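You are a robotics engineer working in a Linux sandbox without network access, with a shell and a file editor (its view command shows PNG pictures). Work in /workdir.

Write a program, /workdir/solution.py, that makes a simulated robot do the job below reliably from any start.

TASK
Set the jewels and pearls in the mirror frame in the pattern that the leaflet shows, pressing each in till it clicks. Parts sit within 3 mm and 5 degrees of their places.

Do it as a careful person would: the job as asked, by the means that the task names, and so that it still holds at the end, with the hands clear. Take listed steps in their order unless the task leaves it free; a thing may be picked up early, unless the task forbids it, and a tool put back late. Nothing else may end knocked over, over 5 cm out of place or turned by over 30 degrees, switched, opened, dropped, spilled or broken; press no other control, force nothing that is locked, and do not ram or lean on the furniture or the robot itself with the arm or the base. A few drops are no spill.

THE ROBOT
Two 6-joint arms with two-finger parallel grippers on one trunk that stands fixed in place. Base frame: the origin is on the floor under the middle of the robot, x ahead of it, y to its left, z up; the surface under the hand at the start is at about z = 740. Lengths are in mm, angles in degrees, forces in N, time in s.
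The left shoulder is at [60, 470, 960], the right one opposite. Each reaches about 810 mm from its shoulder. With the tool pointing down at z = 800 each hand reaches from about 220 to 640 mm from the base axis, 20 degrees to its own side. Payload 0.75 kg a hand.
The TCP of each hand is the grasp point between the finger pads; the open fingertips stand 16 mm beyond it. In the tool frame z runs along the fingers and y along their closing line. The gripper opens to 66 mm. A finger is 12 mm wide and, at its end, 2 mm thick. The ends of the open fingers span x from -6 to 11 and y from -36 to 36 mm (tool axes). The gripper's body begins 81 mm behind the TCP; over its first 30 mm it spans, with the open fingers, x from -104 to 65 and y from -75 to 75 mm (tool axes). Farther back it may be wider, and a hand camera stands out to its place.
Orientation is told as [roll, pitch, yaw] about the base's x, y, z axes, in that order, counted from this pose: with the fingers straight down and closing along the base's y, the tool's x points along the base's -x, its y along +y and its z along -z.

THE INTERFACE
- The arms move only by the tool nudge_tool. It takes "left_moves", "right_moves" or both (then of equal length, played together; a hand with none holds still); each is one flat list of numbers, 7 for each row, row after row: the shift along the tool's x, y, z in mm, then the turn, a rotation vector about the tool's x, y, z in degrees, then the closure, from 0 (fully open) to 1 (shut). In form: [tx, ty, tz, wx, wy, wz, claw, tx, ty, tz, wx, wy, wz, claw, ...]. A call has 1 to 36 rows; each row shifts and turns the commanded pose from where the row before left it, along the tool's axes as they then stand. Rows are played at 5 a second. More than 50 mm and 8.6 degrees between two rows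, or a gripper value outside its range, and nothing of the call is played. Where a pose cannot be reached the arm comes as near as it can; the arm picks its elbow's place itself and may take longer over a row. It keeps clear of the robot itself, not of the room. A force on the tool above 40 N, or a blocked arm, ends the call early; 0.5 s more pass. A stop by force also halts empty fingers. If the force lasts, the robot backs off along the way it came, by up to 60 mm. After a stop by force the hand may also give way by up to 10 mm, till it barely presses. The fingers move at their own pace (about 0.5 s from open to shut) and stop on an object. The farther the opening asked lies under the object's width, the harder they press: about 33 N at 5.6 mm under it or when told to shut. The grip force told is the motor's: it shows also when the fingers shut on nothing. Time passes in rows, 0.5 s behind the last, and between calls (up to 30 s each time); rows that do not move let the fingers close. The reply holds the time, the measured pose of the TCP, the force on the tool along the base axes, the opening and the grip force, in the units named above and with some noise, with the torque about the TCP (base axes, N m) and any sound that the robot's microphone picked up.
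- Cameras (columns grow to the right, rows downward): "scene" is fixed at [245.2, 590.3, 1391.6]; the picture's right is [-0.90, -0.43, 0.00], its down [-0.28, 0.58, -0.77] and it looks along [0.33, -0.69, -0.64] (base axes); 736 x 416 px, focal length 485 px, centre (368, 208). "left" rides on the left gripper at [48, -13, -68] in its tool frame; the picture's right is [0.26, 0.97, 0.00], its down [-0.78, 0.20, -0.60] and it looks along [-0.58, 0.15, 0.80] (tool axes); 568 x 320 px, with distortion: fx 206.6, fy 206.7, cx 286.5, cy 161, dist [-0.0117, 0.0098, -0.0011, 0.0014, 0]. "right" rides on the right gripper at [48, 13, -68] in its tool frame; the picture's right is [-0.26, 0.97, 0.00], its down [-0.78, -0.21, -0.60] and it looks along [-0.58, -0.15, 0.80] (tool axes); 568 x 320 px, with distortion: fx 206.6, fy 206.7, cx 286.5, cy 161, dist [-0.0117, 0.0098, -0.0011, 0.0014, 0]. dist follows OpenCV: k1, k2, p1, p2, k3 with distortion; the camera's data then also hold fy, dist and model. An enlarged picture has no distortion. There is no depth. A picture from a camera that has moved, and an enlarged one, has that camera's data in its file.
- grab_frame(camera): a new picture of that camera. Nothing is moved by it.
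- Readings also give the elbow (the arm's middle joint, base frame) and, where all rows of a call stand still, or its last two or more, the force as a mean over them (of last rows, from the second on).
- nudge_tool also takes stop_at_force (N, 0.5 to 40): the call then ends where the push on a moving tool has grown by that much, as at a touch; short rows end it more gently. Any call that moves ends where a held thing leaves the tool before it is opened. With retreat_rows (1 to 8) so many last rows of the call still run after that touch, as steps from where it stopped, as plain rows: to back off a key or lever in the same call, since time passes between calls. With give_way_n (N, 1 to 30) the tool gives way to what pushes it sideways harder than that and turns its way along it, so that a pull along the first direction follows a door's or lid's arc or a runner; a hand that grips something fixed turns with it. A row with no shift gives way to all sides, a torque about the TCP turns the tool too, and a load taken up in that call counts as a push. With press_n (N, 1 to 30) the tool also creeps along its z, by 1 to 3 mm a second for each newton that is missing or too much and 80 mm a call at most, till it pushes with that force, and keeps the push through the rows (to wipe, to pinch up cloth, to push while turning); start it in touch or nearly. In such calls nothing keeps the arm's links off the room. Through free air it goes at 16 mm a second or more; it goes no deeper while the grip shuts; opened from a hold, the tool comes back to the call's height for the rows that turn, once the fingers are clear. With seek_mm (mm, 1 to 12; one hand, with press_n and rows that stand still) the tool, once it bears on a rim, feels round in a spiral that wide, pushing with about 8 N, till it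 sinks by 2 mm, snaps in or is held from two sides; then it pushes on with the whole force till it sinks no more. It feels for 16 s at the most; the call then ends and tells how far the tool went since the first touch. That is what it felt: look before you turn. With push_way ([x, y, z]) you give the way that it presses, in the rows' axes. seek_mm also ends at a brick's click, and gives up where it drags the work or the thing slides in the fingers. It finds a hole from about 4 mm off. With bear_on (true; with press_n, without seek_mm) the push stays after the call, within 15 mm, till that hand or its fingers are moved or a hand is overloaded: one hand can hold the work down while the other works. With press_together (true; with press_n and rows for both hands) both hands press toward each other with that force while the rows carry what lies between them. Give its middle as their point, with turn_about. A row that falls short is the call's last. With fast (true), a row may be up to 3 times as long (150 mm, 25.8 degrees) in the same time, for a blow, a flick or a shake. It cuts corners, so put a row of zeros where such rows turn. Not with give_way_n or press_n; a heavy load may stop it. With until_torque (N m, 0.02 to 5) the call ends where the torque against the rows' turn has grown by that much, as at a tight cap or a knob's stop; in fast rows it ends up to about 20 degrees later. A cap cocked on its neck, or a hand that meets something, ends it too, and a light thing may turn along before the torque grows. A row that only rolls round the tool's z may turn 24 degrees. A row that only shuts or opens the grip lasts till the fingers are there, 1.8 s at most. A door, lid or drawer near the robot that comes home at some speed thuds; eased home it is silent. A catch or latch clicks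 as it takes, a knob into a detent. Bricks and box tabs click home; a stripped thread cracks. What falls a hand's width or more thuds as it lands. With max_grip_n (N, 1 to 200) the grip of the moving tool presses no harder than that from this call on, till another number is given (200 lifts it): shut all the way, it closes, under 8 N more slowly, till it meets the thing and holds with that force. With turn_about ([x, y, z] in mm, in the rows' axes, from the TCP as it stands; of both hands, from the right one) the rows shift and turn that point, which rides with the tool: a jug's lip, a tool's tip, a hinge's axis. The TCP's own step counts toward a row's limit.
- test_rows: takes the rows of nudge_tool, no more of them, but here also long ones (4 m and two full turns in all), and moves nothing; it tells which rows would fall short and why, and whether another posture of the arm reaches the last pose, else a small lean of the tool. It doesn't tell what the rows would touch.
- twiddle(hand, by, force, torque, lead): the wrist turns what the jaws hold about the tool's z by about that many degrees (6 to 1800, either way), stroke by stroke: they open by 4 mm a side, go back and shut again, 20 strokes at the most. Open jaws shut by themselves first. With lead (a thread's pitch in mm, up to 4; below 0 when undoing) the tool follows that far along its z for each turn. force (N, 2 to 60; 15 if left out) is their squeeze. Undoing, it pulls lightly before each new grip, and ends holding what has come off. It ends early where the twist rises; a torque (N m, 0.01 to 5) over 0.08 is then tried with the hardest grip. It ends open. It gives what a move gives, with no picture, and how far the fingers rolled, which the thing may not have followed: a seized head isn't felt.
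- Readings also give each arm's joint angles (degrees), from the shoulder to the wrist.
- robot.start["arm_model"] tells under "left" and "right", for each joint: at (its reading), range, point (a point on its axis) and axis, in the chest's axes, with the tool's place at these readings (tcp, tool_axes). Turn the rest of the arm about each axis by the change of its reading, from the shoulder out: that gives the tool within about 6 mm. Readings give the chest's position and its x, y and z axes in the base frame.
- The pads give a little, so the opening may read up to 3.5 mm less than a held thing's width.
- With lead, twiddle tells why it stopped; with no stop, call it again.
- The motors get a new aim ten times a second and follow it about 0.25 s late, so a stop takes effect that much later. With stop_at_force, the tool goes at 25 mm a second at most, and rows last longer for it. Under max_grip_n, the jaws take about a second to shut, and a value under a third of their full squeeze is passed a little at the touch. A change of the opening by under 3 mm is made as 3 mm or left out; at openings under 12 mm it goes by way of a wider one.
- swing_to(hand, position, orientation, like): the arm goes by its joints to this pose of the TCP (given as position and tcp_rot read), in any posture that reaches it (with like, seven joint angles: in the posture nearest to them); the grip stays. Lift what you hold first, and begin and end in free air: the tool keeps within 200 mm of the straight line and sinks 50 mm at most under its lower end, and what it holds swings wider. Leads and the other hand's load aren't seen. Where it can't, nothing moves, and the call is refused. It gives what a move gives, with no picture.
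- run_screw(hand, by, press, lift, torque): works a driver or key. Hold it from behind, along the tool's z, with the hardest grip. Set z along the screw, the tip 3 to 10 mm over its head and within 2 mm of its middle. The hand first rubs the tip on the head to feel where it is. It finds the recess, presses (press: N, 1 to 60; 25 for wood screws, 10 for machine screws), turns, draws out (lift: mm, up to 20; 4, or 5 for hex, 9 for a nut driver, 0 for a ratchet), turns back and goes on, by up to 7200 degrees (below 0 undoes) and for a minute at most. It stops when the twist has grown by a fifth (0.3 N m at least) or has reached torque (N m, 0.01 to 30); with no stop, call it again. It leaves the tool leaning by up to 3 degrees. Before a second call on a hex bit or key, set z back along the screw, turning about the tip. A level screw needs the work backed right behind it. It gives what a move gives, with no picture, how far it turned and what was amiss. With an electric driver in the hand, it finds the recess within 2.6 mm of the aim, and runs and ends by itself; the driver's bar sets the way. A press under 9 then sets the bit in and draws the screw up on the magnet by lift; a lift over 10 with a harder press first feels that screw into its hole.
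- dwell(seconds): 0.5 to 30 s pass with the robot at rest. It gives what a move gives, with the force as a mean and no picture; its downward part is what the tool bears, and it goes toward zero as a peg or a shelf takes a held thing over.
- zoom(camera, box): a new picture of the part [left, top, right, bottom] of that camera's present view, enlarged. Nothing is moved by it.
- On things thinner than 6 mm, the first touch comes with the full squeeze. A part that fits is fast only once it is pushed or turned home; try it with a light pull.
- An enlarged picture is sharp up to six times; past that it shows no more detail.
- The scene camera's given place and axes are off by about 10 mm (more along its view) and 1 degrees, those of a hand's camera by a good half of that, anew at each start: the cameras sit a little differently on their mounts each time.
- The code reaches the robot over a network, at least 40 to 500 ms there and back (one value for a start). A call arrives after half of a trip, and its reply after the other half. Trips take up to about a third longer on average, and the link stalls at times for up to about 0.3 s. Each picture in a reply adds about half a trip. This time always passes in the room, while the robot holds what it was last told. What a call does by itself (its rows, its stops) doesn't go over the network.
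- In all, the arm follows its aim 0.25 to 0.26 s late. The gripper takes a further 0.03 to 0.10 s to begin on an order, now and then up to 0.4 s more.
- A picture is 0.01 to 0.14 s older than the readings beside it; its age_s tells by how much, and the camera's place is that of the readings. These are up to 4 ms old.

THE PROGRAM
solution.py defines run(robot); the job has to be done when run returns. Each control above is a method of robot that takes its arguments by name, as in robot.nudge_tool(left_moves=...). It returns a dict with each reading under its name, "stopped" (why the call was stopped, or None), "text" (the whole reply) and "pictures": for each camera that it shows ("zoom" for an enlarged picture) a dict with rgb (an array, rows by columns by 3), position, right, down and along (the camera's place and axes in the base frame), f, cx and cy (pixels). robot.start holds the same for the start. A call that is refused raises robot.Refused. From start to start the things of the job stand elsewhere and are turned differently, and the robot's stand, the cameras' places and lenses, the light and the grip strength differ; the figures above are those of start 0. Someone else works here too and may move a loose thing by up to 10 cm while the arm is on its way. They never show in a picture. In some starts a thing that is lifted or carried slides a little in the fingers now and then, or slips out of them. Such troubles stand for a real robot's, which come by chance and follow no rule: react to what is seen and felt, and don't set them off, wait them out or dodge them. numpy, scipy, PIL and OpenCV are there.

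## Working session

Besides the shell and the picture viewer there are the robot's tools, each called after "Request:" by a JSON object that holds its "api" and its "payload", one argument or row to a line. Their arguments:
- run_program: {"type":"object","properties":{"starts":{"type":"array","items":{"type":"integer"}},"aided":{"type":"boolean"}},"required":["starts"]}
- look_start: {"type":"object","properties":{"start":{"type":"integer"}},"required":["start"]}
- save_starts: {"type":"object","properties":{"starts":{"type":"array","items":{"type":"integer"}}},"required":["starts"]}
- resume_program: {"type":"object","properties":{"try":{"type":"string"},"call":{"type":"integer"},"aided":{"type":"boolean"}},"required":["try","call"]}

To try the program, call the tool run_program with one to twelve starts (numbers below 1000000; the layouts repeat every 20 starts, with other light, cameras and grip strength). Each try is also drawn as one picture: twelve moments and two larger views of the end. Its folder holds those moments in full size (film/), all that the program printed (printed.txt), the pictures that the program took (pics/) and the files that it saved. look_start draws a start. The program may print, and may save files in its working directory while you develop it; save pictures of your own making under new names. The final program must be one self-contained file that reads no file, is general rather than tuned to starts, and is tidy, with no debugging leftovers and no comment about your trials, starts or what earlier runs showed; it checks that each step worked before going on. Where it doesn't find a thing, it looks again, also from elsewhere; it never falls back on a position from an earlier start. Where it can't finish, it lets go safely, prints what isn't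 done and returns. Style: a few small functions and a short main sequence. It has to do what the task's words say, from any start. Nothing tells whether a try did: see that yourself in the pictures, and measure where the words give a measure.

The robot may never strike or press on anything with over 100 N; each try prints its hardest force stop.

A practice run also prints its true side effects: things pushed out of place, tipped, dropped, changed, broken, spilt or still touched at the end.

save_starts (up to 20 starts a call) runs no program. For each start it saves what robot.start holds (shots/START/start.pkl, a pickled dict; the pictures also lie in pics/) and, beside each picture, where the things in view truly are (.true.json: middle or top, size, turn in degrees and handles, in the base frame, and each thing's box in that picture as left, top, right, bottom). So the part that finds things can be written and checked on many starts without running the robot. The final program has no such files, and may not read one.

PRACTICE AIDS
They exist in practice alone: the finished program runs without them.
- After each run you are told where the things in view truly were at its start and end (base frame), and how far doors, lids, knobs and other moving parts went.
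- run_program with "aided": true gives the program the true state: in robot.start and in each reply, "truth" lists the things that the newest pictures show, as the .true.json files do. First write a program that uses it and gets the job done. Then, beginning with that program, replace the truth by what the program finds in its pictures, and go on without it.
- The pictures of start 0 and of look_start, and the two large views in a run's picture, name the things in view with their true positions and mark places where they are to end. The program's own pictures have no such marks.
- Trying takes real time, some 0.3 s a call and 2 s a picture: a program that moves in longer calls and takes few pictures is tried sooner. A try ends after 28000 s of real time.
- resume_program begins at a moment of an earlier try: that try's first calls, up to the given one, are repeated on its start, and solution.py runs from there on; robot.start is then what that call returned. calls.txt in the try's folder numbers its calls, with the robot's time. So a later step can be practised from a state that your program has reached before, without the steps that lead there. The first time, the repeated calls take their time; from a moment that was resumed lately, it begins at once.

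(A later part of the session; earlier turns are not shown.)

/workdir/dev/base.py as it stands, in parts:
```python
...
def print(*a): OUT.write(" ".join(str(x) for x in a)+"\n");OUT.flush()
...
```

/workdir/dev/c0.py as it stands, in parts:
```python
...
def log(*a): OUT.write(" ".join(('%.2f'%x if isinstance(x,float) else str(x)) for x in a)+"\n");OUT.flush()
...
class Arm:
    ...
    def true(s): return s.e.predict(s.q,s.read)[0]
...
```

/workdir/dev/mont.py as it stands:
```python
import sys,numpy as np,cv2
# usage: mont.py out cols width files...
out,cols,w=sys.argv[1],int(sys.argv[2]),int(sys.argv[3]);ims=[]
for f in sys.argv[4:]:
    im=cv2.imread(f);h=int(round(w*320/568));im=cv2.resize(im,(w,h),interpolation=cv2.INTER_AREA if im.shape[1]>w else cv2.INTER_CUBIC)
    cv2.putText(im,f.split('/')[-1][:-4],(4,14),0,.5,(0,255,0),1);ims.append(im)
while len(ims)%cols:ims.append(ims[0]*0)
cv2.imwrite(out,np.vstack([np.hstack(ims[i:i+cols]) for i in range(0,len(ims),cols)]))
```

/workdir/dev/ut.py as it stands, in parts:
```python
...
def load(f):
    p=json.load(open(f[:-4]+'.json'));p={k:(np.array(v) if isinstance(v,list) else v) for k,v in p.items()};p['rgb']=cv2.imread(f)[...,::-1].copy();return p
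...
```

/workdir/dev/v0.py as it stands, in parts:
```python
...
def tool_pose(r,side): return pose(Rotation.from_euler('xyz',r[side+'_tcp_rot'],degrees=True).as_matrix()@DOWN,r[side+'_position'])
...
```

View /workdir/tmp/a.png

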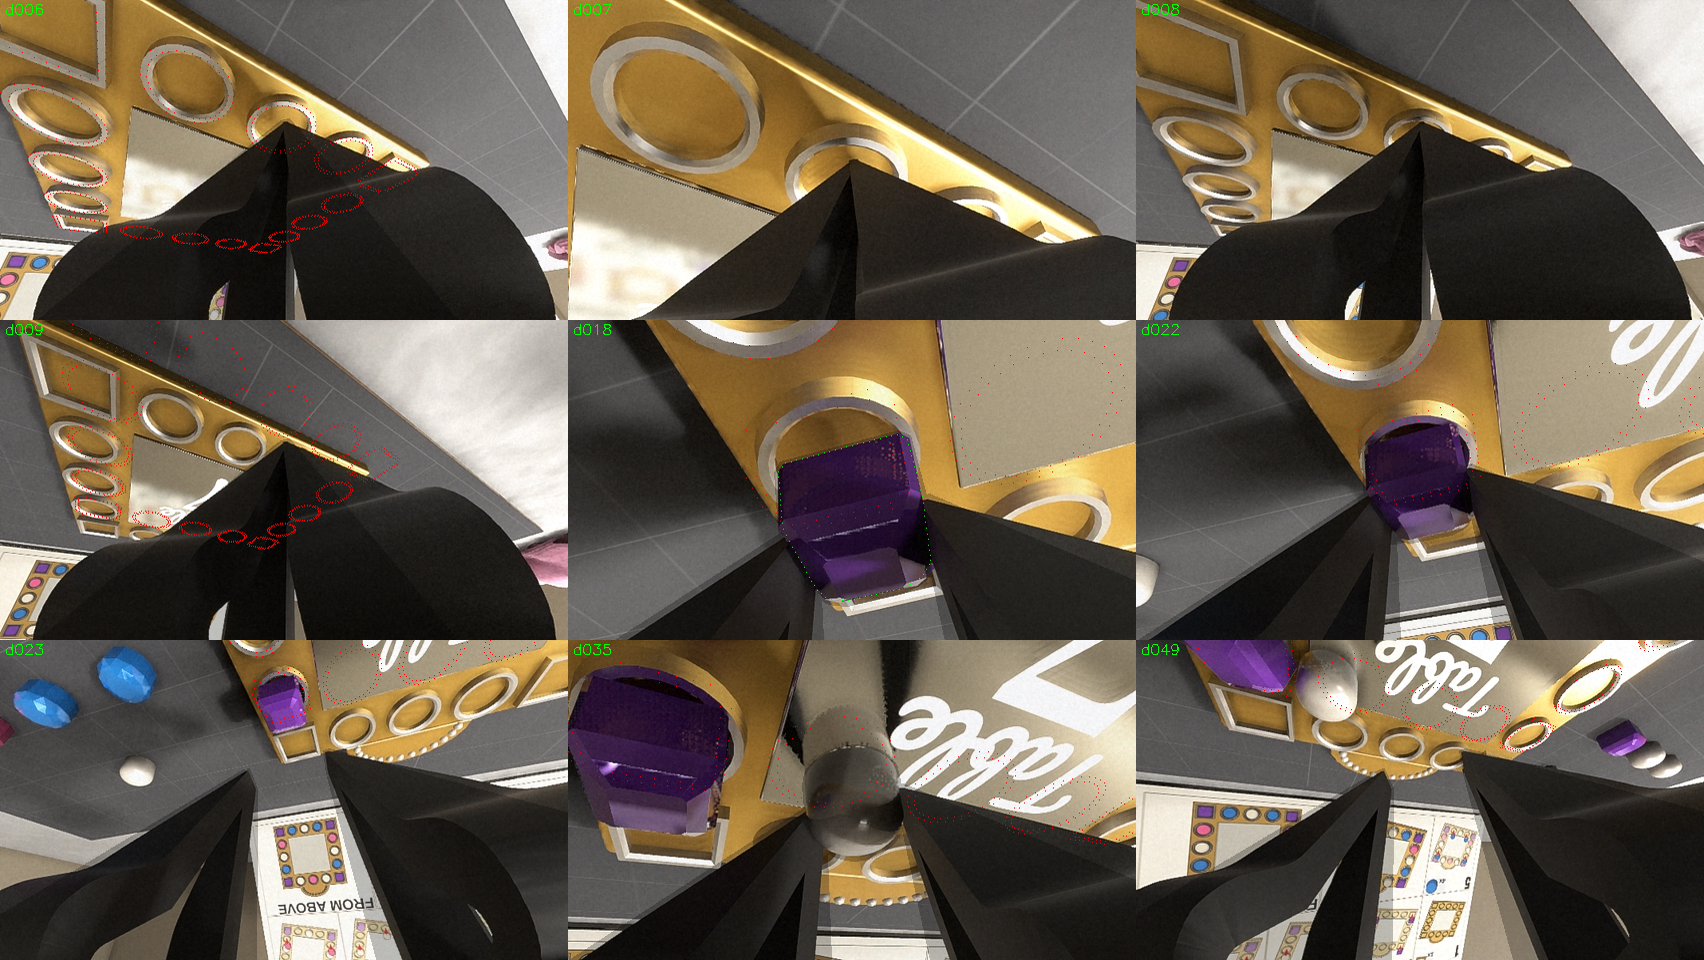

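```bash
cd /workdir; grep -E "=====|foot off|seek|snap|stop|reach|frame at|in frame|grip r" runs/009_start8/out.txt | cut -c1-330; echo; grep -E "=====|foot off|seek|snap|pull|stopped|reach|frame at|in frame|grip r" runs/009_start3/out.txt | cut -c1-260
```

```text
grip r t 7.70 tip [ 263.9 -326.8  815. ] lag [-1.1  3.2  0.   0.7 -0.2 -0.1] F [-1.2  0.3  0.9] w 23.80 0.10
===== purple 0 40
grip r t 35.20 tip [ 615.7 -294.2  758.3] lag [-2.9  3.8 -1.1  0.7  0.5  0.3] F [-7.  -2.4  5. ] w 21.80 32.90
   foot off [ 1.8  0.4 18.8] axis [ 5.1 -0.4] 0.47 d012
   foot off [0.2 0.5 1.6] axis [ 5.6 -0.1] 0.48 d014
seek t 55.80 tip [635.3 -90.8 767. ] F [-2.6 -2.   3. ] w 21.80 right joints allow a turn about the tool's z of: [110.0, -240.0] the right tool went since the first touch: [-1.9, -1.5, -1.9] heard: snap stopped in row 3 (right hand): it sank and bears again, or is held from two sides; the commanded pose is now the measured one
  in frame [ 81.2 -80.4  -4.1] d016
grip r t 57.70 tip [635.  -90.9 766.8] lag [-0.3 -0.2 -0.1 -0.   0.1  0.1] F [-5.2 -5.5  1.5] w 33.80 0.10
frame at [560.2  -9.7 763. ] -0.71
===== pearl 35.87 40
grip r t 74.80 tip [ 615.2 -236.   756.2] lag [-1.5  2.3  3.6  0.5 -0.   0.5] F [-3.9 -2.9  2.4] w 22.00 32.50
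   foot off [ 4.6  1.7 15.3] axis [-1.5  0. ] 0.47 d025
   foot off [ 1.3 -0.2  2.1] axis [-1.9 -0.5] 0.48 d027
   foot off [-0.9 -0.   4.7] axis [-1.8  0.4] 0.43 d029
   foot off [1.2 0.9 0.6] axis [-2.  -0.5] 0.44 d031
   foot off [ 0.4 -0.9  5.7] axis [-1.1 -0.5] 0.36 d033
seek t 106.50 tip [639.6 -50.6 765. ] F [-10.7  -7.2   4.4] w 22.00 right joints allow a turn about the tool's z of: [170.0, -170.0] the right tool went since the first touch: [0.4, 0.9, -6.3] stops so far: 1, the hardest at 40 N stopped in row 3 (right hand): the force on the tool passed its limit at 40 N (the readings are from
  in frame [ 81.4 -37.2  -3.2] d035
grip r t 108.70 tip [639.8 -48.2 766.6] lag [ 0.1  2.4  1.6  0.3 -0.4  0. ] F [ 0.  -0.5  0. ] w 34.00 0.10 stops so far: 1, the hardest at 40 N
up r t 110.80 tip [634.1 -51.7 827.7] lag [ -5.   -2.1 -22.2  -0.9   1.    0. ] F [ 1.6  0.7 -5.6] w 34.00 0.10 stops so far: 1, the hardest at 40 N
frame at [560.5 -10.4 763. ] -0.93
===== pink 38.29 45
go r t 114.00 tip [ 539.6 -206.7  829.8] lag [52.3 88.1  1.   0.1  1.9  5. ] F [ 7.5  4.9 -5.7] w 46.00 0.20 right hand out of reach, approached as far as the arm can: row 6 (row 6: the arm can't take that pose from this posture; short by 5.0 mm and 0.0 degrees) stops so far: 1, the hardest at 40 N
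settle r t 115.10 tip [ 537.7 -211.4  829.3] lag [106.2 172.8  54.7   0.1   2.7   9. ] F [ 7.3  6.1 -5.8] w 46.00 0.10 right hand out of reach, approached as far as the arm can: row 1 (row 1: the arm can't take that pose from this posture; short by 19.0 mm and 1.0 degrees) stops so far: 1, the hardest at 40 N
settle r t 116.80 tip [ 535.9 -214.5  827.5] lag [158.1 254.3 120.4   0.2   3.9  12.4] F [ 6.8  4.2 -6.6] w 46.00 0.10 right hand out of reach, approached as far as the arm can: row 1 (row 1: the arm can't take that pose from this posture; short by 17.0 mm and 1.0 degrees) stops so far: 1, the hardest at 40 N
settle r t 119.30 tip [ 510.3 -276.6  801.4] lag [178.7 272.6 159.4   0.2   3.3  12.1] F [ 6.4  4.3 -6.1] w 46.00 0.00 right hand out of reach, approached as far as the arm can: row 4 (row 4: joint 4, 6 at its end (1 is at the shoulder); short by 8.0 mm and 0.0 degrees) stops so far: 1, the hardest at 40 N
settle r t 121.50 tip [ 487.2 -292.9  784.8] lag [181.2 275.5 187.7  -0.    2.6  10.6] F [ 5.8  2.8 -4.5] w 46.00 0.10 right hand out of reach, approached as far as the arm can: row 3 (row 3: joint 4, 6 at its end (1 is at the shoulder); short by 7.0 mm and 1.0 degrees) stops so far: 1, the hardest at 40 N
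grip r t 123.50 tip [ 486.9 -292.9  784.9] lag [181.  275.5 187.8  -0.1   2.6  10.8] F [ 2.6  1.9 -4. ] w 0.00 23.50 stops so far: 1, the hardest at 40 N
lift r t 125.80 tip [ 485.4 -293.7  826.9] lag [179.8 274.1 185.    0.1   3.1  10.4] F [ 2.7  0.8 -5.6] w 0.00 23.00 stops so far: 1, the hardest at 40 N
go r t 129.60 tip [590.1  13.1 828.4] lag [130.7 295.2 179.5  -0.6   2.4  10.1] F [-11.3 -10.5   1.8] w 0.00 23.50 stops so far: 1, the hardest at 40 N
settle r t 132.10 tip [643.5   2.  818.5] lag [132.7 307.3 183.9  -0.3   2.2  10.5] F [-1.  -0.4  3.2] w 0.00 23.70 stops so far: 1, the hardest at 40 N
   foot off [ 1.2 12.6 19.1] axis [ 1.1 -1.2] 0.23 d044
settle r t 135.40 tip [642.9 -10.5 800. ] lag [133.4 307.3 181.6  -0.6   2.5  10.3] F [-11.2  -9.5   2.2] w 0.00 23.60 stops so far: 1, the hardest at 40 N
   foot off [ 3.1 -0.3 -1.7] axis [0.8 0.6] 0.35 d046
settle r t 139.00 tip [640.4 -11.3 804.5] lag [133.3 306.8 181.4  -0.4   2.4  10.4] F [-9.6 -6.6  3.4] w 0.00 23.50 stops so far: 1, the hardest at 40 N
   foot off [-0.3 -0.6  2.4] axis [ 1.2 -0.6] 0.33 d048
seek t 153.20 tip [641.7 -13.5 760.9] F [-6.4 -5.1  3.8] w 0.00 right hand out of reach, approached as far as the arm can: row 3 (row 3: joint 2 at its end (1 is at the shoulder); short by 0.0 mm and 0.0 degrees) right joints allow a turn about the tool's z of: [170.0, -170.0] stops so far: 1, the hardest at 40 N
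  in frame [ 82.3  -2.6 -40.7] d050
grip r t 155.30 tip [635.5  -3.7 763.5] lag [-6.5  9.8  2.5  0.4 -0.6  1.4] F [-7.9 -4.1  3.9] w 33.50 0.10 stops so far: 1, the hardest at 40 N
up r t 157.40 tip [638.4 -18.2 819.4] lag [ -2.8  -5.5 -26.4  -1.3   1.5  -0. ] F [ 5.9  4.3 -4.3] w 34.00 0.00 stops so far: 1, the hardest at 40 N
frame at [560.7 -10.2 763. ] -0.88

grip r t 6.00 tip [ 265.5 -328.5  819.9] lag [ 0.5  1.5  4.9  0.5 -0.3 -0.2] F [ 1.6  1.8 -0.8] w 23.60 0.00
pull r t 26.70 tip [471.9 -13.  758.9] lag [ 8.   0.9  4.4  0.5 -0.4 -0.4] F [13.3 13.3  4.5] w 0.00 20.10
pull r t 28.00 tip [467.  -16.7 758.6] lag [12.2 -2.6  4.2  0.6 -0.7 -0.8] F [14.5 13.9  3.4] w 0.00 20.20
pull r t 29.20 tip [465.3 -18.6 759.5] lag [19.5 -4.3  5.   0.9 -1.1 -1.4] F [19.1 16.4  0.6] w 0.00 20.00
pull r t 30.50 tip [460.8 -22.8 760. ] lag [24.1 -8.5  5.6  0.8 -1.2 -1.8] F [19.2 14.5  0.5] w 0.00 20.60
pull r t 31.70 tip [456.1 -25.2 761. ] lag [ 28.3 -10.8   6.6   0.9  -1.4  -2.1] F [19.6 14.3  1.2] w 0.00 20.50
frame at [509.  -12.7 763. ] -1.66
===== purple 0 24
grip r t 46.80 tip [ 616.8 -293.7  754.7] lag [-2.2  3.9 -0.3  0.4  0.5  0.1] F [-4.1 -1.4  3. ] w 21.80 26.10
   foot off [ 0.5  1.1 17.2] axis [0.9 2.5] 0.08 d017
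   foot off [-1.7 -2.2  0.5] axis [1.4 1.6] 0.16 d019
   foot off [1.9 1.2 6.8] axis [0.4 1.1] 0.13 d021
   foot off [-1.2 -0.4  0.6] axis [1.3 1.5] 0.13 d023
   foot off [-0.6 -0.9  1.3] axis [1.4 1.1] 0.19 d025
down r t 74.00 tip [602.3 -86.1 766.7] lag [13.9 12.5 48.8  1.8 -3.2  0.7] F [-5.1 -4.6  1.8] w 22.00 26.00 stops so far: 1, the hardest at 40 N stopped in row 1 (right hand): the force on the tool passed its limit at 40 N (the readings are from after the stop
  in frame [ 98.5 -73.7   1. ] d027
grip r t 75.60 tip [601.2 -86.  764.3] lag [12.8 12.7 46.4  2.  -3.2  0.7] F [11.8  9.5 -1.6] w 34.00 0.10 stops so far: 1, the hardest at 40 N
frame at [515.3 -10.1 763. ] -0.36
===== pearl 38.08 29
grip r t 89.10 tip [ 615.  -236.2  757.6] lag [15.3 15.2 49.5  2.3 -3.4  0.8] F [-6.7 -3.5  3.6] w 0.00 20.40 stops so far: 1, the hardest at 40 N
   foot off [ 6.4 -1.2 16.1] axis [ 0.3 -0.4] 0.09 d036
   foot off [-0.   6.3  5.9] axis [-0.4 -1.5] 0.08 d038
   foot off [ 0.4 -5.7  0.9] axis [ 0.5 -0.4] 0.06 d040
   foot off [-2.4  4.2  5.8] axis [ 0.8 -1.3] 0.08 d042
   foot off [ 3.7 -3.6  0. ] axis [-0.3 -0.2] 0.06 d044
down r t 112.80 tip [605.1 -43.5 759.6] lag [21.7 22.3 80.2  3.5 -5.4  0.7] F [-2.3 -0.8 -0.3] w 0.00 0.10 stops so far: 2, the hardest at 40 N stopped in row 1 (right hand): the force on the tool passed its limit at 40 N (the readings are from after the stop)
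  in frame [ 95.3 -34.7  -6.1] d046
grip r t 114.80 tip [597.2 -33.9 760.3] lag [13.8 31.9 80.8  3.8 -5.2  1.6] F [-4.  -0.9  1. ] w 33.60 0.10 stops so far: 2, the hardest at 40 N
frame at [513.  -12.2 763. ] 2.28
===== pink 40.85 36
go r t 119.30 tip [ 492.2 -292.4  794.6] lag [20.6 22.6 51.5  3.  -4.9  1.4] F [ 7.1  3.4 -5.6] w 46.00 0.00 right hand out of reach, approached as far as the arm can: row 8 (row 8: the arm can't take that pose from this posture; short by 8.0 mm and 0.0 degree
settle r t 120.20 tip [ 489.4 -294.1  795.2] lag [26.1 24.3 70.7  4.  -5.1  0.7] F [ 7.6  3.7 -5.1] w 46.00 0.00 right hand out of reach, approached as far as the arm can: row 1 (row 1: the arm can't take that pose from this posture; short by 11.0 mm and 1.0 d
settle r t 121.30 tip [ 488.6 -294.8  794.8] lag [ 31.5  23.  104.5   5.1  -5.6  -0.3] F [ 7.2  2.1 -3.8] w 46.00 0.10 right hand out of reach, approached as far as the arm can: row 1 (row 1: the arm can't take that pose from this posture; short by 15.0 mm and
grip r t 127.60 tip [ 489.9 -291.6  757.2] lag [ 36.5  30.  111.6   5.3  -6.5   0.1] F [-1.8  0.1  3.1] w 22.40 25.60 stops so far: 2, the hardest at 40 N
   foot off [11.1 10.1 21.9] axis [2.6 1.7] 0.09 d055
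   foot off [-5.   4.1 -2.5] axis [4.1 2.8] 0.04 d057
   foot off [ 6.5 -5.7  5.5] axis [1.9 2.8] 0.08 d059
   foot off [-7.3  4.6 -0.6] axis [4.  2.2] 0.04 d061
   foot off [ 6.7 -5.9  7.1] axis [1.6 2.7] 0.07 d063
down r t 151.90 tip [601.4  -0.8 767.2] lag [ 41.7  38.8 169.1   6.3  -7.4  -0.2] F [-4.  -2.  12.9] w 22.20 25.90 right hand out of reach, approached as far as the arm can: row 1 (row 1: joint 2 at its end (1 is at the shoulder); short by 4.0 mm and 0.0 degre
down r t 154.50 tip [602.2   1.2 766.8] lag [ 42.5  40.9 180.7   6.8  -8.4   0.1] F [ 3.5  4.  15.2] w 22.00 25.80 right hand out of reach, approached as far as the arm can: row 1 (row 1: joint 2 at its end (1 is at the shoulder); short by 6.0 mm and 0.0 degre
down r t 156.20 tip [602.5   1.6 766.8] lag [ 42.8  41.4 188.6   7.2  -8.6   0.1] F [ 0.2  0.8 16.8] w 22.00 26.10 right hand out of reach, approached as far as the arm can: row 1 (row 1: joint 2 at its end (1 is at the shoulder); short by 5.0 mm and 0.0 degre
  in frame [92.  10.8 -1.7] d065
grip r t 158.60 tip [601.9   0.3 760.2] lag [ 42.1  40.2 186.    7.3  -8.5   0.4] F [-6.5 -3.7 15.6] w 34.00 0.00 stops so far: 2, the hardest at 40 N
frame at [513.8  -3.6 763. ] 0.54
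```

```bash
cd /workdir; python3 dev/mont.py tmp/a.png 3 568 runs/009_start8/d0{14,16,17,33,35,36}.png; grep -E "^seek" runs/009_start8/out.txt | cut -c150-700; grep -n -B3 -A3 "^seek" runs/009_start8/out.txt | grep jewel | head -4; python3 -c "
import json;d=json.load(open('/workdir/shots/0/pics/000_scene.true.json'));print(str(d)[:700])"
```

```text
since the first touch: [-1.9, -1.5, -1.9] heard: snap stopped in row 3 (right hand): it sank and bears again, or is held from two sides; the commanded pose is now the measured one
ent since the first touch: [0.4, 0.9, -6.3] stops so far: 1, the hardest at 40 N stopped in row 3 (right hand): the force on the tool passed its limit at 40 N (the readings are from after the stop); the commanded pose is now the measured one
ts end (1 is at the shoulder); short by 0.0 mm and 0.0 degrees) right joints allow a turn about the tool's z of: [170.0, -170.0] stops so far: 1, the hardest at 40 N
38-   jewel [635.  -89.6 765.2] [ 0.3  0.  -0.5  0.1  0.2  0.4] 0.58 in hand [13.5  0.1 21.7] d013
41-   jewel [636.1 -91.2 759.3] [ 1.2 -0.6  0.6 -0.3  3.9 -0.6] 0.45 in hand [12.2 -0.5 22.1] d015
85-   jewel [638.3 -51.9 768.7] [-0.   0.1  0.3 -0.1  0.2 -0.1] 0.39 in hand [10.  -0.2 20.8] d032
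88-   jewel [638.7 -49.4 761.7] [-2.2  0.4  2.  -0.3  1.2 -0. ] 0.27 in hand [ 9.8  1.5 18.3] d034
{'time_s': 0.0, 'things': [{'name': 'square purple jewel', 'centre': [485.0, 215.0, 758.0], 'size': [23.0, 23.0, 19.0], 'yaw': -90.0, 'tilt': 0, 'foot_top_z': [749.0, 768.0], 'box': [305, 329, 326, 351]}, {'name': 'dome pearl', 'centre': [615.0, -235.0, 759.0], 'size': [24.0, 24.0, 21.0], 'yaw': -90.0, 'tilt': 0, 'foot_top_z': [749.0, 770.0], 'box': [360, 158, 371, 170]}, {'name': 'round pink jewel', 'centre': [485.0, 275.0, 758.0], 'size': [24.0, 24.0, 19.0], 'yaw': -90.0, 'tilt': 0, 'foot_top_z': [749.0, 768.0], 'box': [286, 363, 303, 383]}, {'name': 'dome pearl', 'centre': [615.0, 275.0, 759.0], 'size': [24.0, 24.0, 21.0], 'yaw': -90.0, 'tilt': 0, 'foot_top_z': [749.0, 770.0], 'box': [210
```

View /workdir/tmp/a.png

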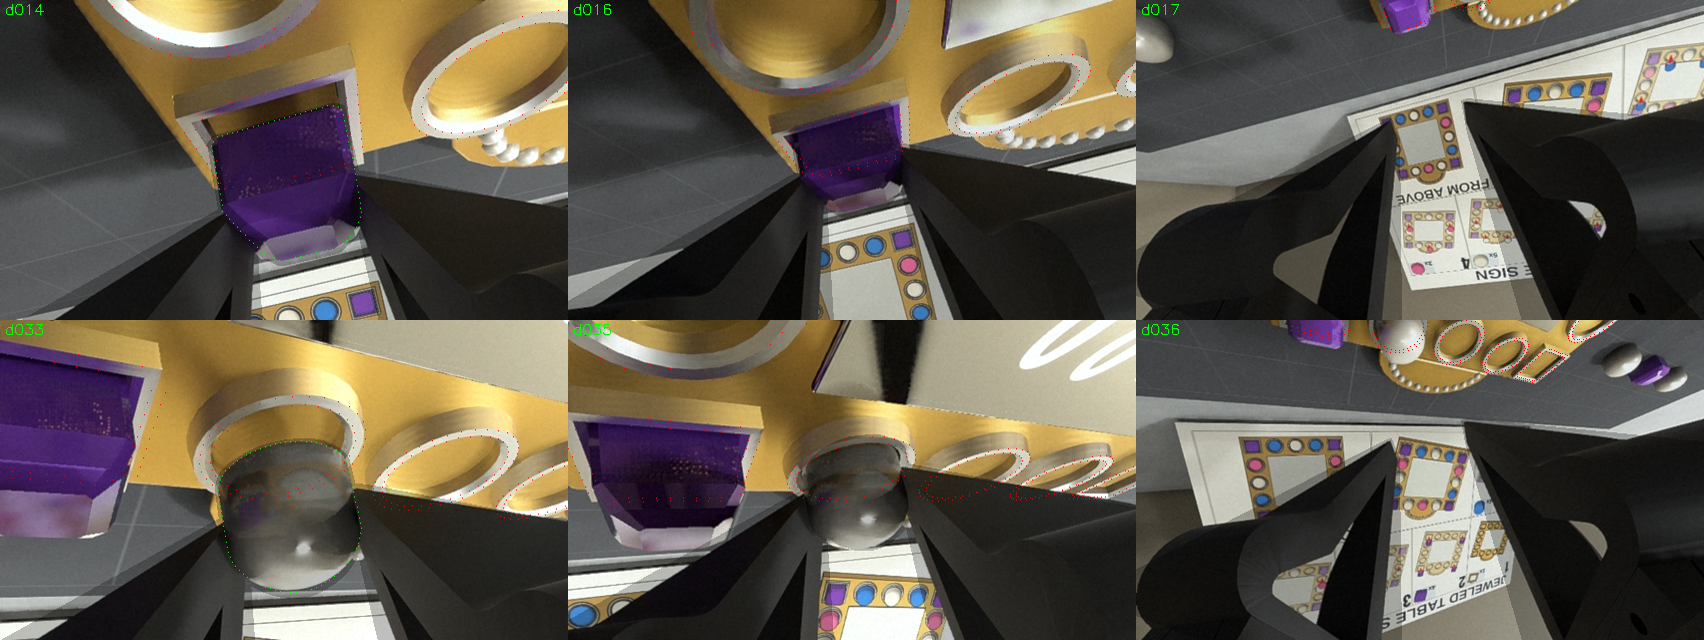

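```bash
cd /workdir
cat > dev/m4.py <<'E'
import sys,pickle;sys.path.insert(0,'dev')
from v0 import *
np.set_printoptions(precision=2,suppress=True,linewidth=200)
import matplotlib
E
cat > dev/m4.py <<'E'
import sys,pickle;sys.path.insert(0,'dev')
from v0 import *
np.set_printoptions(precision=2,suppress=True,linewidth=200)
def ik(T,sh):
    z=T[:3,2];w=T[:3,3]-200*z-sh;yaw=np.arctan2(w[1],w[0]);d=np.linalg.norm(w);a,b=305.94,300
    up=np.arcsin(w[2]/d)+np.arccos((a*a+d*d-b*b)/(2*a*d));bend=np.arccos((d*d-a*a-b*b)/(2*a*b))
    R=Rotation.from_euler('ZY',[yaw,bend-up]).as_matrix().T@T[:3,:3]@np.array([[0,0,-1],[0,1,0],[1,0,0]])
    return np.degrees(np.r_[yaw,-up,bend,Rotation.from_matrix(R).as_euler('XYX')])
if __name__=='__main__':
  for run in sys.argv[1:]:
    L=[l for l in pickle.load(open(f'runs/{run}/log.pkl','rb')) if 'r' in l and l['side']=='right']
    prev=None
    for l in L:
        if l['r']['stopped'] or l['tag'] in('seek',):break
        q=ik(tool_pose(l['r'],'right'),[60,-470,960]);c=ik(l['cmd'],[60,-470,960])
        if prev is not None:print(l['tag'][:4].ljust(5),'dq',q-prev,'lag',q-c,'q',np.round(q[[1,4]]))
        else: print(q,l['r']['right_joint angles'])
        prev=q
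E
python3 dev/m4.py 009_start0 009_start8 | cut -c1-150
```

```text
[ 34.63 -78.13 127.75   0.63  40.33  -5.75] [34.7, 0.6, 0.0, 139.0, 0.6, 40.3, -5.8]
grip  dq [ 0.04 -0.04  0.06 -0.15 -0.02  0.15] lag [ 0.17  0.22 -0.26  0.48 -0.03 -0.1 ] q [-78.  40.]
go    dq [  3.29  22.07 -44.75  -0.14  22.66   3.5 ] lag [-0.45 -0.55  0.49  0.68 -0.13 -0.55] q [-56.  63.]
go    dq [  5.79  25.91 -43.37  -0.44  17.65   5.66] lag [-0.07 -0.44  0.78  0.5  -0.47 -0.15] q [-30.  81.]
go    dq [-0.93  5.45 -1.21  2.39 -8.07 -0.94] lag [ 0.12 -0.23  0.16 -0.09  0.25  0.32] q [-25.  73.]
go    dq [-2.42 -0.55  3.86 -2.95 -4.67 42.98] lag [ 0.17  1.53 -0.73  0.24  0.4  -0.22] q [-25.  68.]
go    dq [ -3.     2.02  -8.78   5.63  -8.4  -44.28] lag [ 0.03 -0.05 -0.12  0.38  0.6   0.04] q [-23.  59.]
go    dq [ 9.04 -1.38  6.41 -1.3   2.16  1.55] lag [ 0.25  1.58 -0.7   0.19  0.26  0.21] q [-25.  62.]
sett  dq [-0.33 -0.13  1.57  0.32 -3.   -0.78] lag [ 0.14  0.03 -0.69 -0.14  0.85  0.1 ] q [-25.  59.]
sett  dq [-0.01  2.4   0.26  0.56 -1.82  0.28] lag [ 0.17 -0.09 -0.37 -0.12  0.6   0.45] q [-22.  57.]
down  dq [ 0.    0.17 -0.02  0.   -0.25 -0.02] lag [ 0.17 -0.15 -0.43 -0.13  0.62  0.45] q [-22.  57.]
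down  dq [ 0.    0.28  0.05  0.02 -0.23 -0.02] lag [ 0.18 -0.11 -0.4  -0.13  0.65  0.46] q [-22.  56.]
down  dq [-0.02  0.18 -0.11 -0.   -0.27 -0.04] lag [ 0.16 -0.17 -0.54 -0.14  0.64  0.45] q [-22.  56.]
down  dq [-0.   -0.02  0.18 -0.   -0.35 -0.03] lag [ 0.16 -0.44 -0.37 -0.16  0.55  0.44] q [-22.  56.]
pull  dq [-0.01 -0.74  1.63  0.04 -1.81  0.12] lag [-0.52  0.38 -1.9  -0.02  0.38 -0.03] q [-23.  54.]
pull  dq [ 0.14 -1.47  3.07 -0.16 -1.95  0.68] lag [-1.06  0.36 -1.75 -0.07 -0.05  0.02] q [-24.  52.]
pull  dq [ 0.09 -1.5   2.9  -0.31 -1.83  0.74] lag [-1.66  0.22 -1.59 -0.25 -0.46  0.09] q [-25.  50.]
pull  dq [ 0.19 -1.42  2.75 -0.25 -1.55  0.54] lag [-2.18  0.07 -1.4  -0.35 -0.68 -0.07] q [-27.  49.]
pull  dq [ 0.19 -1.16  2.2  -0.24 -0.96  0.59] lag [-2.71  0.11 -1.63 -0.44 -0.37 -0.22] q [-28.  48.]
up    dq [ 2.86 -3.94  0.25  0.25  6.7   0.84] lag [ 0.15  1.39 -0.06  0.17 -0.18  0.05] q [-32.  54.]
go    dq [-31.89  -7.23  10.63  -8.43 -12.72  20.72] lag [-0.28 -0.23  0.38  1.29  0.19 -0.96] q [-39.  42.]
sett  dq [ 0.79  4.51  0.45 -3.07 -2.95  3.9 ] lag [ 0.15 -0.16  0.1   1.04  0.4  -0.34] q [-35.  39.]
sett  dq [-0.42  1.64 -0.01 -0.14 -1.5  -0.33] lag [ 0.21 -0.25  0.35  1.06  0.23 -0.51] q [-33.  37.]
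sett  dq [-0.16  0.67 -0.21  0.06 -0.28  0.04] lag [ 0.12 -0.29  0.33  1.36  0.47 -0.95] q [-32.  37.]
grip  dq [ 0.05  0.14 -0.07  0.02 -0.2   0.03] lag [ 0.17 -0.15  0.26  1.38  0.27 -0.92] q [-32.  37.]
lift  dq [-0.18 -3.03 -0.49  0.92  4.87 -1.26] lag [-0.01  1.53  0.43  1.32 -0.17 -0.91] q [-35.  42.]
go    dq [ 20.72  11.57 -31.1   -6.89  19.69  20.88] lag [-0.04 -0.61  0.99  0.84 -0.53 -0.49] q [-24.  61.]
sett  dq [-0.22  5.89 -3.4   0.79  0.56 -0.93] lag [-0.01 -0.25  0.18  0.42  0.51 -0.23] q [-18.  62.]
sett  dq [-0.17  0.2   1.17  0.47 -2.21 -0.62] lag [-0.05 -0.35 -0.22  0.65  0.37 -0.42] q [-18.  60.]
sett  dq [-0.01  0.49 -0.25 -0.64  0.49  0.65] lag [-0.03  0.08 -0.89  0.66  0.41 -0.48] q [-17.  60.]
[ 34.87 -78.85 128.22   0.76  39.67  -5.62] [34.9, 0.0, 0.0, 139.4, 0.7, 39.6, -5.6]
grip  dq [-0.03  0.25  0.08 -0.06  0.07  0.01] lag [ 0.34 -0.2   0.24  0.71 -0.6  -0.1 ] q [-79.  40.]
go    dq [  3.03  23.   -45.59  -0.28  23.57   3.28] lag [-0.41 -0.47  0.81  0.9  -0.52 -0.71] q [-56.  63.]
go    dq [  5.55  26.2  -45.49  -0.62  19.08   5.77] lag [-0.35  0.28 -1.14  0.6   0.82 -0.35] q [-29.  82.]
go    dq [  0.63   4.87   0.72  -0.52 -11.43  -5.55] lag [-0.05  0.5  -2.11  0.56  1.55  0.36] q [-25.  71.]
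go    dq [-1.5   1.3  -0.98 -4.73  1.75 43.21] lag [ 0.13 -0.1   0.18  0.53 -0.29 -0.28] q [-23.  73.]
go    dq [ -2.57  -0.47   3.44   3.87 -22.56 -41.95] lag [ 0.32  1.7  -0.76  0.13  0.51  0.16] q [-24.  50.]
go    dq [-16.44 -18.62  40.44 -49.26 -28.77  65.85] lag [-0.11  1.47 -0.88  2.55  0.07 -1.97] q [-42.  21.]
sett  dq [  0.38   1.62   2.56 -12.42  -4.57  12.48] lag [ 0.34 -0.24  0.08  1.71  0.08 -1.01] q [-41.  17.]
sett  dq [-0.33  3.21 -0.81 -1.73 -0.87  1.81] lag [ 0.44 -0.24  0.33  2.05  0.15 -1.28] q [-37.  16.]
sett  dq [-0.35  0.95 -0.11 -4.33 -1.05  3.98] lag [ 0.24 -0.29  0.81  0.04 -0.53  0.41] q [-37.  15.]
sett  dq [ 0.23  0.14 -0.97  4.16  0.75 -3.67] lag [ 0.27 -0.16  0.27  1.91 -0.42 -1.29] q [-36.  16.]
grip  dq [-0.06  0.04 -0.02 -0.37 -0.13  0.24] lag [ 0.2  -0.12  0.25  1.54 -0.55 -1.05] q [-36.  15.]
lift  dq [ -0.12  -4.06  -0.14  15.67   2.87 -16.54] lag [ 0.09  1.55 -0.14  2.11 -0.48 -1.78] q [-40.  18.]
go    dq [ 18.08  22.86 -52.07  15.13  31.29  -8.91] lag [ 0.14  0.06  0.23  0.66 -0.13 -0.18] q [-18.  50.]
sett  dq [ 0.04  2.53  0.91 -1.78 -2.21  3.45] lag [ 0.08 -0.23 -0.27  0.99  0.3  -0.42] q [-15.  47.]
sett  dq [ 0.14  1.45  0.31 -0.84 -1.23  1.  ] lag [ 0.16  0.03 -0.6   1.05  0.39 -0.62] q [-14.  46.]
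```

```bash
cd /workdir; python3 - <<'E'
import pickle,numpy as np
np.set_printoptions(precision=2,suppress=True,linewidth=200)
for k in range(20):
    s=pickle.load(open(f'shots/{k}/start.pkl','rb'));p=s['pictures']['scene'];print(k,np.round(p['position']),np.array(p['along']),round(p['f']),np.round(s['left_position']),np.round(s['left_tcp_rot']),np.round(s['right_position']),np.round(s['arm_model']['left']['point'][1]),np.round(s['chest position']))
E
python3 dev/mont.py tmp/a.png 4 440 shots/{1,2,3,4,5,6,7,8,9,10,11,12}/pics/000_scene.png
```

```text
0 [ 245.  590. 1392.] [ 0.33 -0.69 -0.64] 485 [ 304.  181. 1089.] [ 1.  1. -0.] [338. -92. 988.] [ 60. 470.   0.] [ -0.  -0. 960.]
1 [ 364.  507. 1527.] [ 0.18 -0.6  -0.78] 445 [367. 198. 992.] [ 0.  1. -0.] [ 327. -131.  997.] [ 60. 470.   0.] [ -0.  -0. 960.]
2 [ 370.  507. 1524.] [ 0.18 -0.6  -0.78] 444 [ 365.  202. 1031.] [ 1.  1. -0.] [ 270. -103. 1063.] [ 60. 470.   0.] [ -0.  -0. 960.]
3 [ 189. -232. 2013.] [ 0.23  0.2  -0.95] 572 [ 358.  216. 1021.] [ 1.  1. -0.] [ 326. -135. 1020.] [ 60. 470.   0.] [ -0.   0. 960.]
4 [ 311.  635. 1360.] [ 0.25 -0.75 -0.61] 482 [326. 136. 991.] [ 1.  0. -0.] [ 327. -130. 1043.] [ 60. 470.   0.] [  0.  -0. 960.]
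5 [ 256. -453. 1545.] [ 0.33  0.5  -0.8 ] 441 [427. 263. 995.] [ 0.  1. -0.] [ 269. -104. 1063.] [ 60. 470.   0.] [ -0.   0. 960.]
6 [ 318.  670. 1308.] [ 0.23 -0.8  -0.56] 498 [380. 174. 982.] [ 1.  0. -0.] [ 281.  -66. 1083.] [ 60. 470.   0.] [ -0.  -0. 960.]
7 [  64.  725. 1700.] [ 0.37 -0.62 -0.7 ] 572 [430. 278. 986.] [0. 1. 0.] [ 338. -100. 1027.] [ 60. 470.   0.] [  0.  -0. 960.]
8 [ 366.  428. 1585.] [ 0.19 -0.51 -0.84] 442 [ 368.  196. 1012.] [ 1.  1. -0.] [ 277.  -79. 1064.] [ 60. 470.   0.] [  0.   0. 960.]
9 [ 264.  650. 1311.] [ 0.3  -0.77 -0.56] 503 [ 326.  136. 1016.] [ 1.  1. -0.] [ 329. -125. 1024.] [ 60. 470.   0.] [  0.  -0. 960.]
10 [ 162.  769. 1696.] [ 0.28 -0.66 -0.7 ] 572 [ 304.  739. 1061.] [-1.  1.  0.] [ 342.  -85. 1022.] [ 60. 470.   0.] [  0.   0. 960.]
11 [  88. -222. 1726.] [ 0.41  0.24 -0.88] 546 [ 303.  738. 1002.] [-1.  1.  0.] [ 274.  -89. 1077.] [ 60. 470.   0.] [  0.  -0. 960.]
12 [ 233.  567. 1415.] [ 0.37 -0.65 -0.66] 488 [ 322.  145. 1064.] [ 1.  1. -0.] [ 279.  -75. 1061.] [ 60. 470.   0.] [  0.  -0. 960.]
13 [ 255.  593. 1395.] [ 0.32 -0.69 -0.64] 484 [ 318.  155. 1031.] [ 1.  0. -0.] [ 337. -106. 1018.] [ 60. 470.   0.] [  0.   0. 960.]
14 [  94.  419. 1469.] [ 0.49 -0.51 -0.71] 527 [371. 190. 994.] [ 0.  1. -0.] [340. -93. 984.] [ 60. 470.   0.] [ -0.   0. 960.]
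15 [ 312.  669. 1333.] [ 0.26 -0.77 -0.58] 518 [ 358.  216. 1062.] [ 1.  1. -0.] [ 277.  -79. 1066.] [ 60. 470.   0.] [  0.  -0. 960.]
16 [ 308.  610. 1391.] [ 0.25 -0.72 -0.65] 473 [ 300.  188. 1085.] [ 1.  0. -0.] [ 333. -114.  989.] [ 60. 470.   0.] [ -0.   0. 960.]
17 [ 138.  658. 1793.] [ 0.31 -0.56 -0.77] 572 [ 354.  222. 1030.] [ 1.  1. -0.] [ 340.  -93. 1025.] [ 60. 470.   0.] [ -0.  -0. 960.]
18 [ 285.  645. 1332.] [ 0.28 -0.76 -0.58] 494 [ 317.  156. 1047.] [ 1.  0. -0.] [ 336. -104. 1026.] [ 60. 470.   0.] [  0.   0. 960.]
19 [ 350. -484. 1555.] [ 0.2   0.56 -0.81] 439 [473. 312. 983.] [ 0.  1. -0.] [ 329. -126. 1001.] [ 60. 470.   0.] [ -0.  -0. 960.]
```

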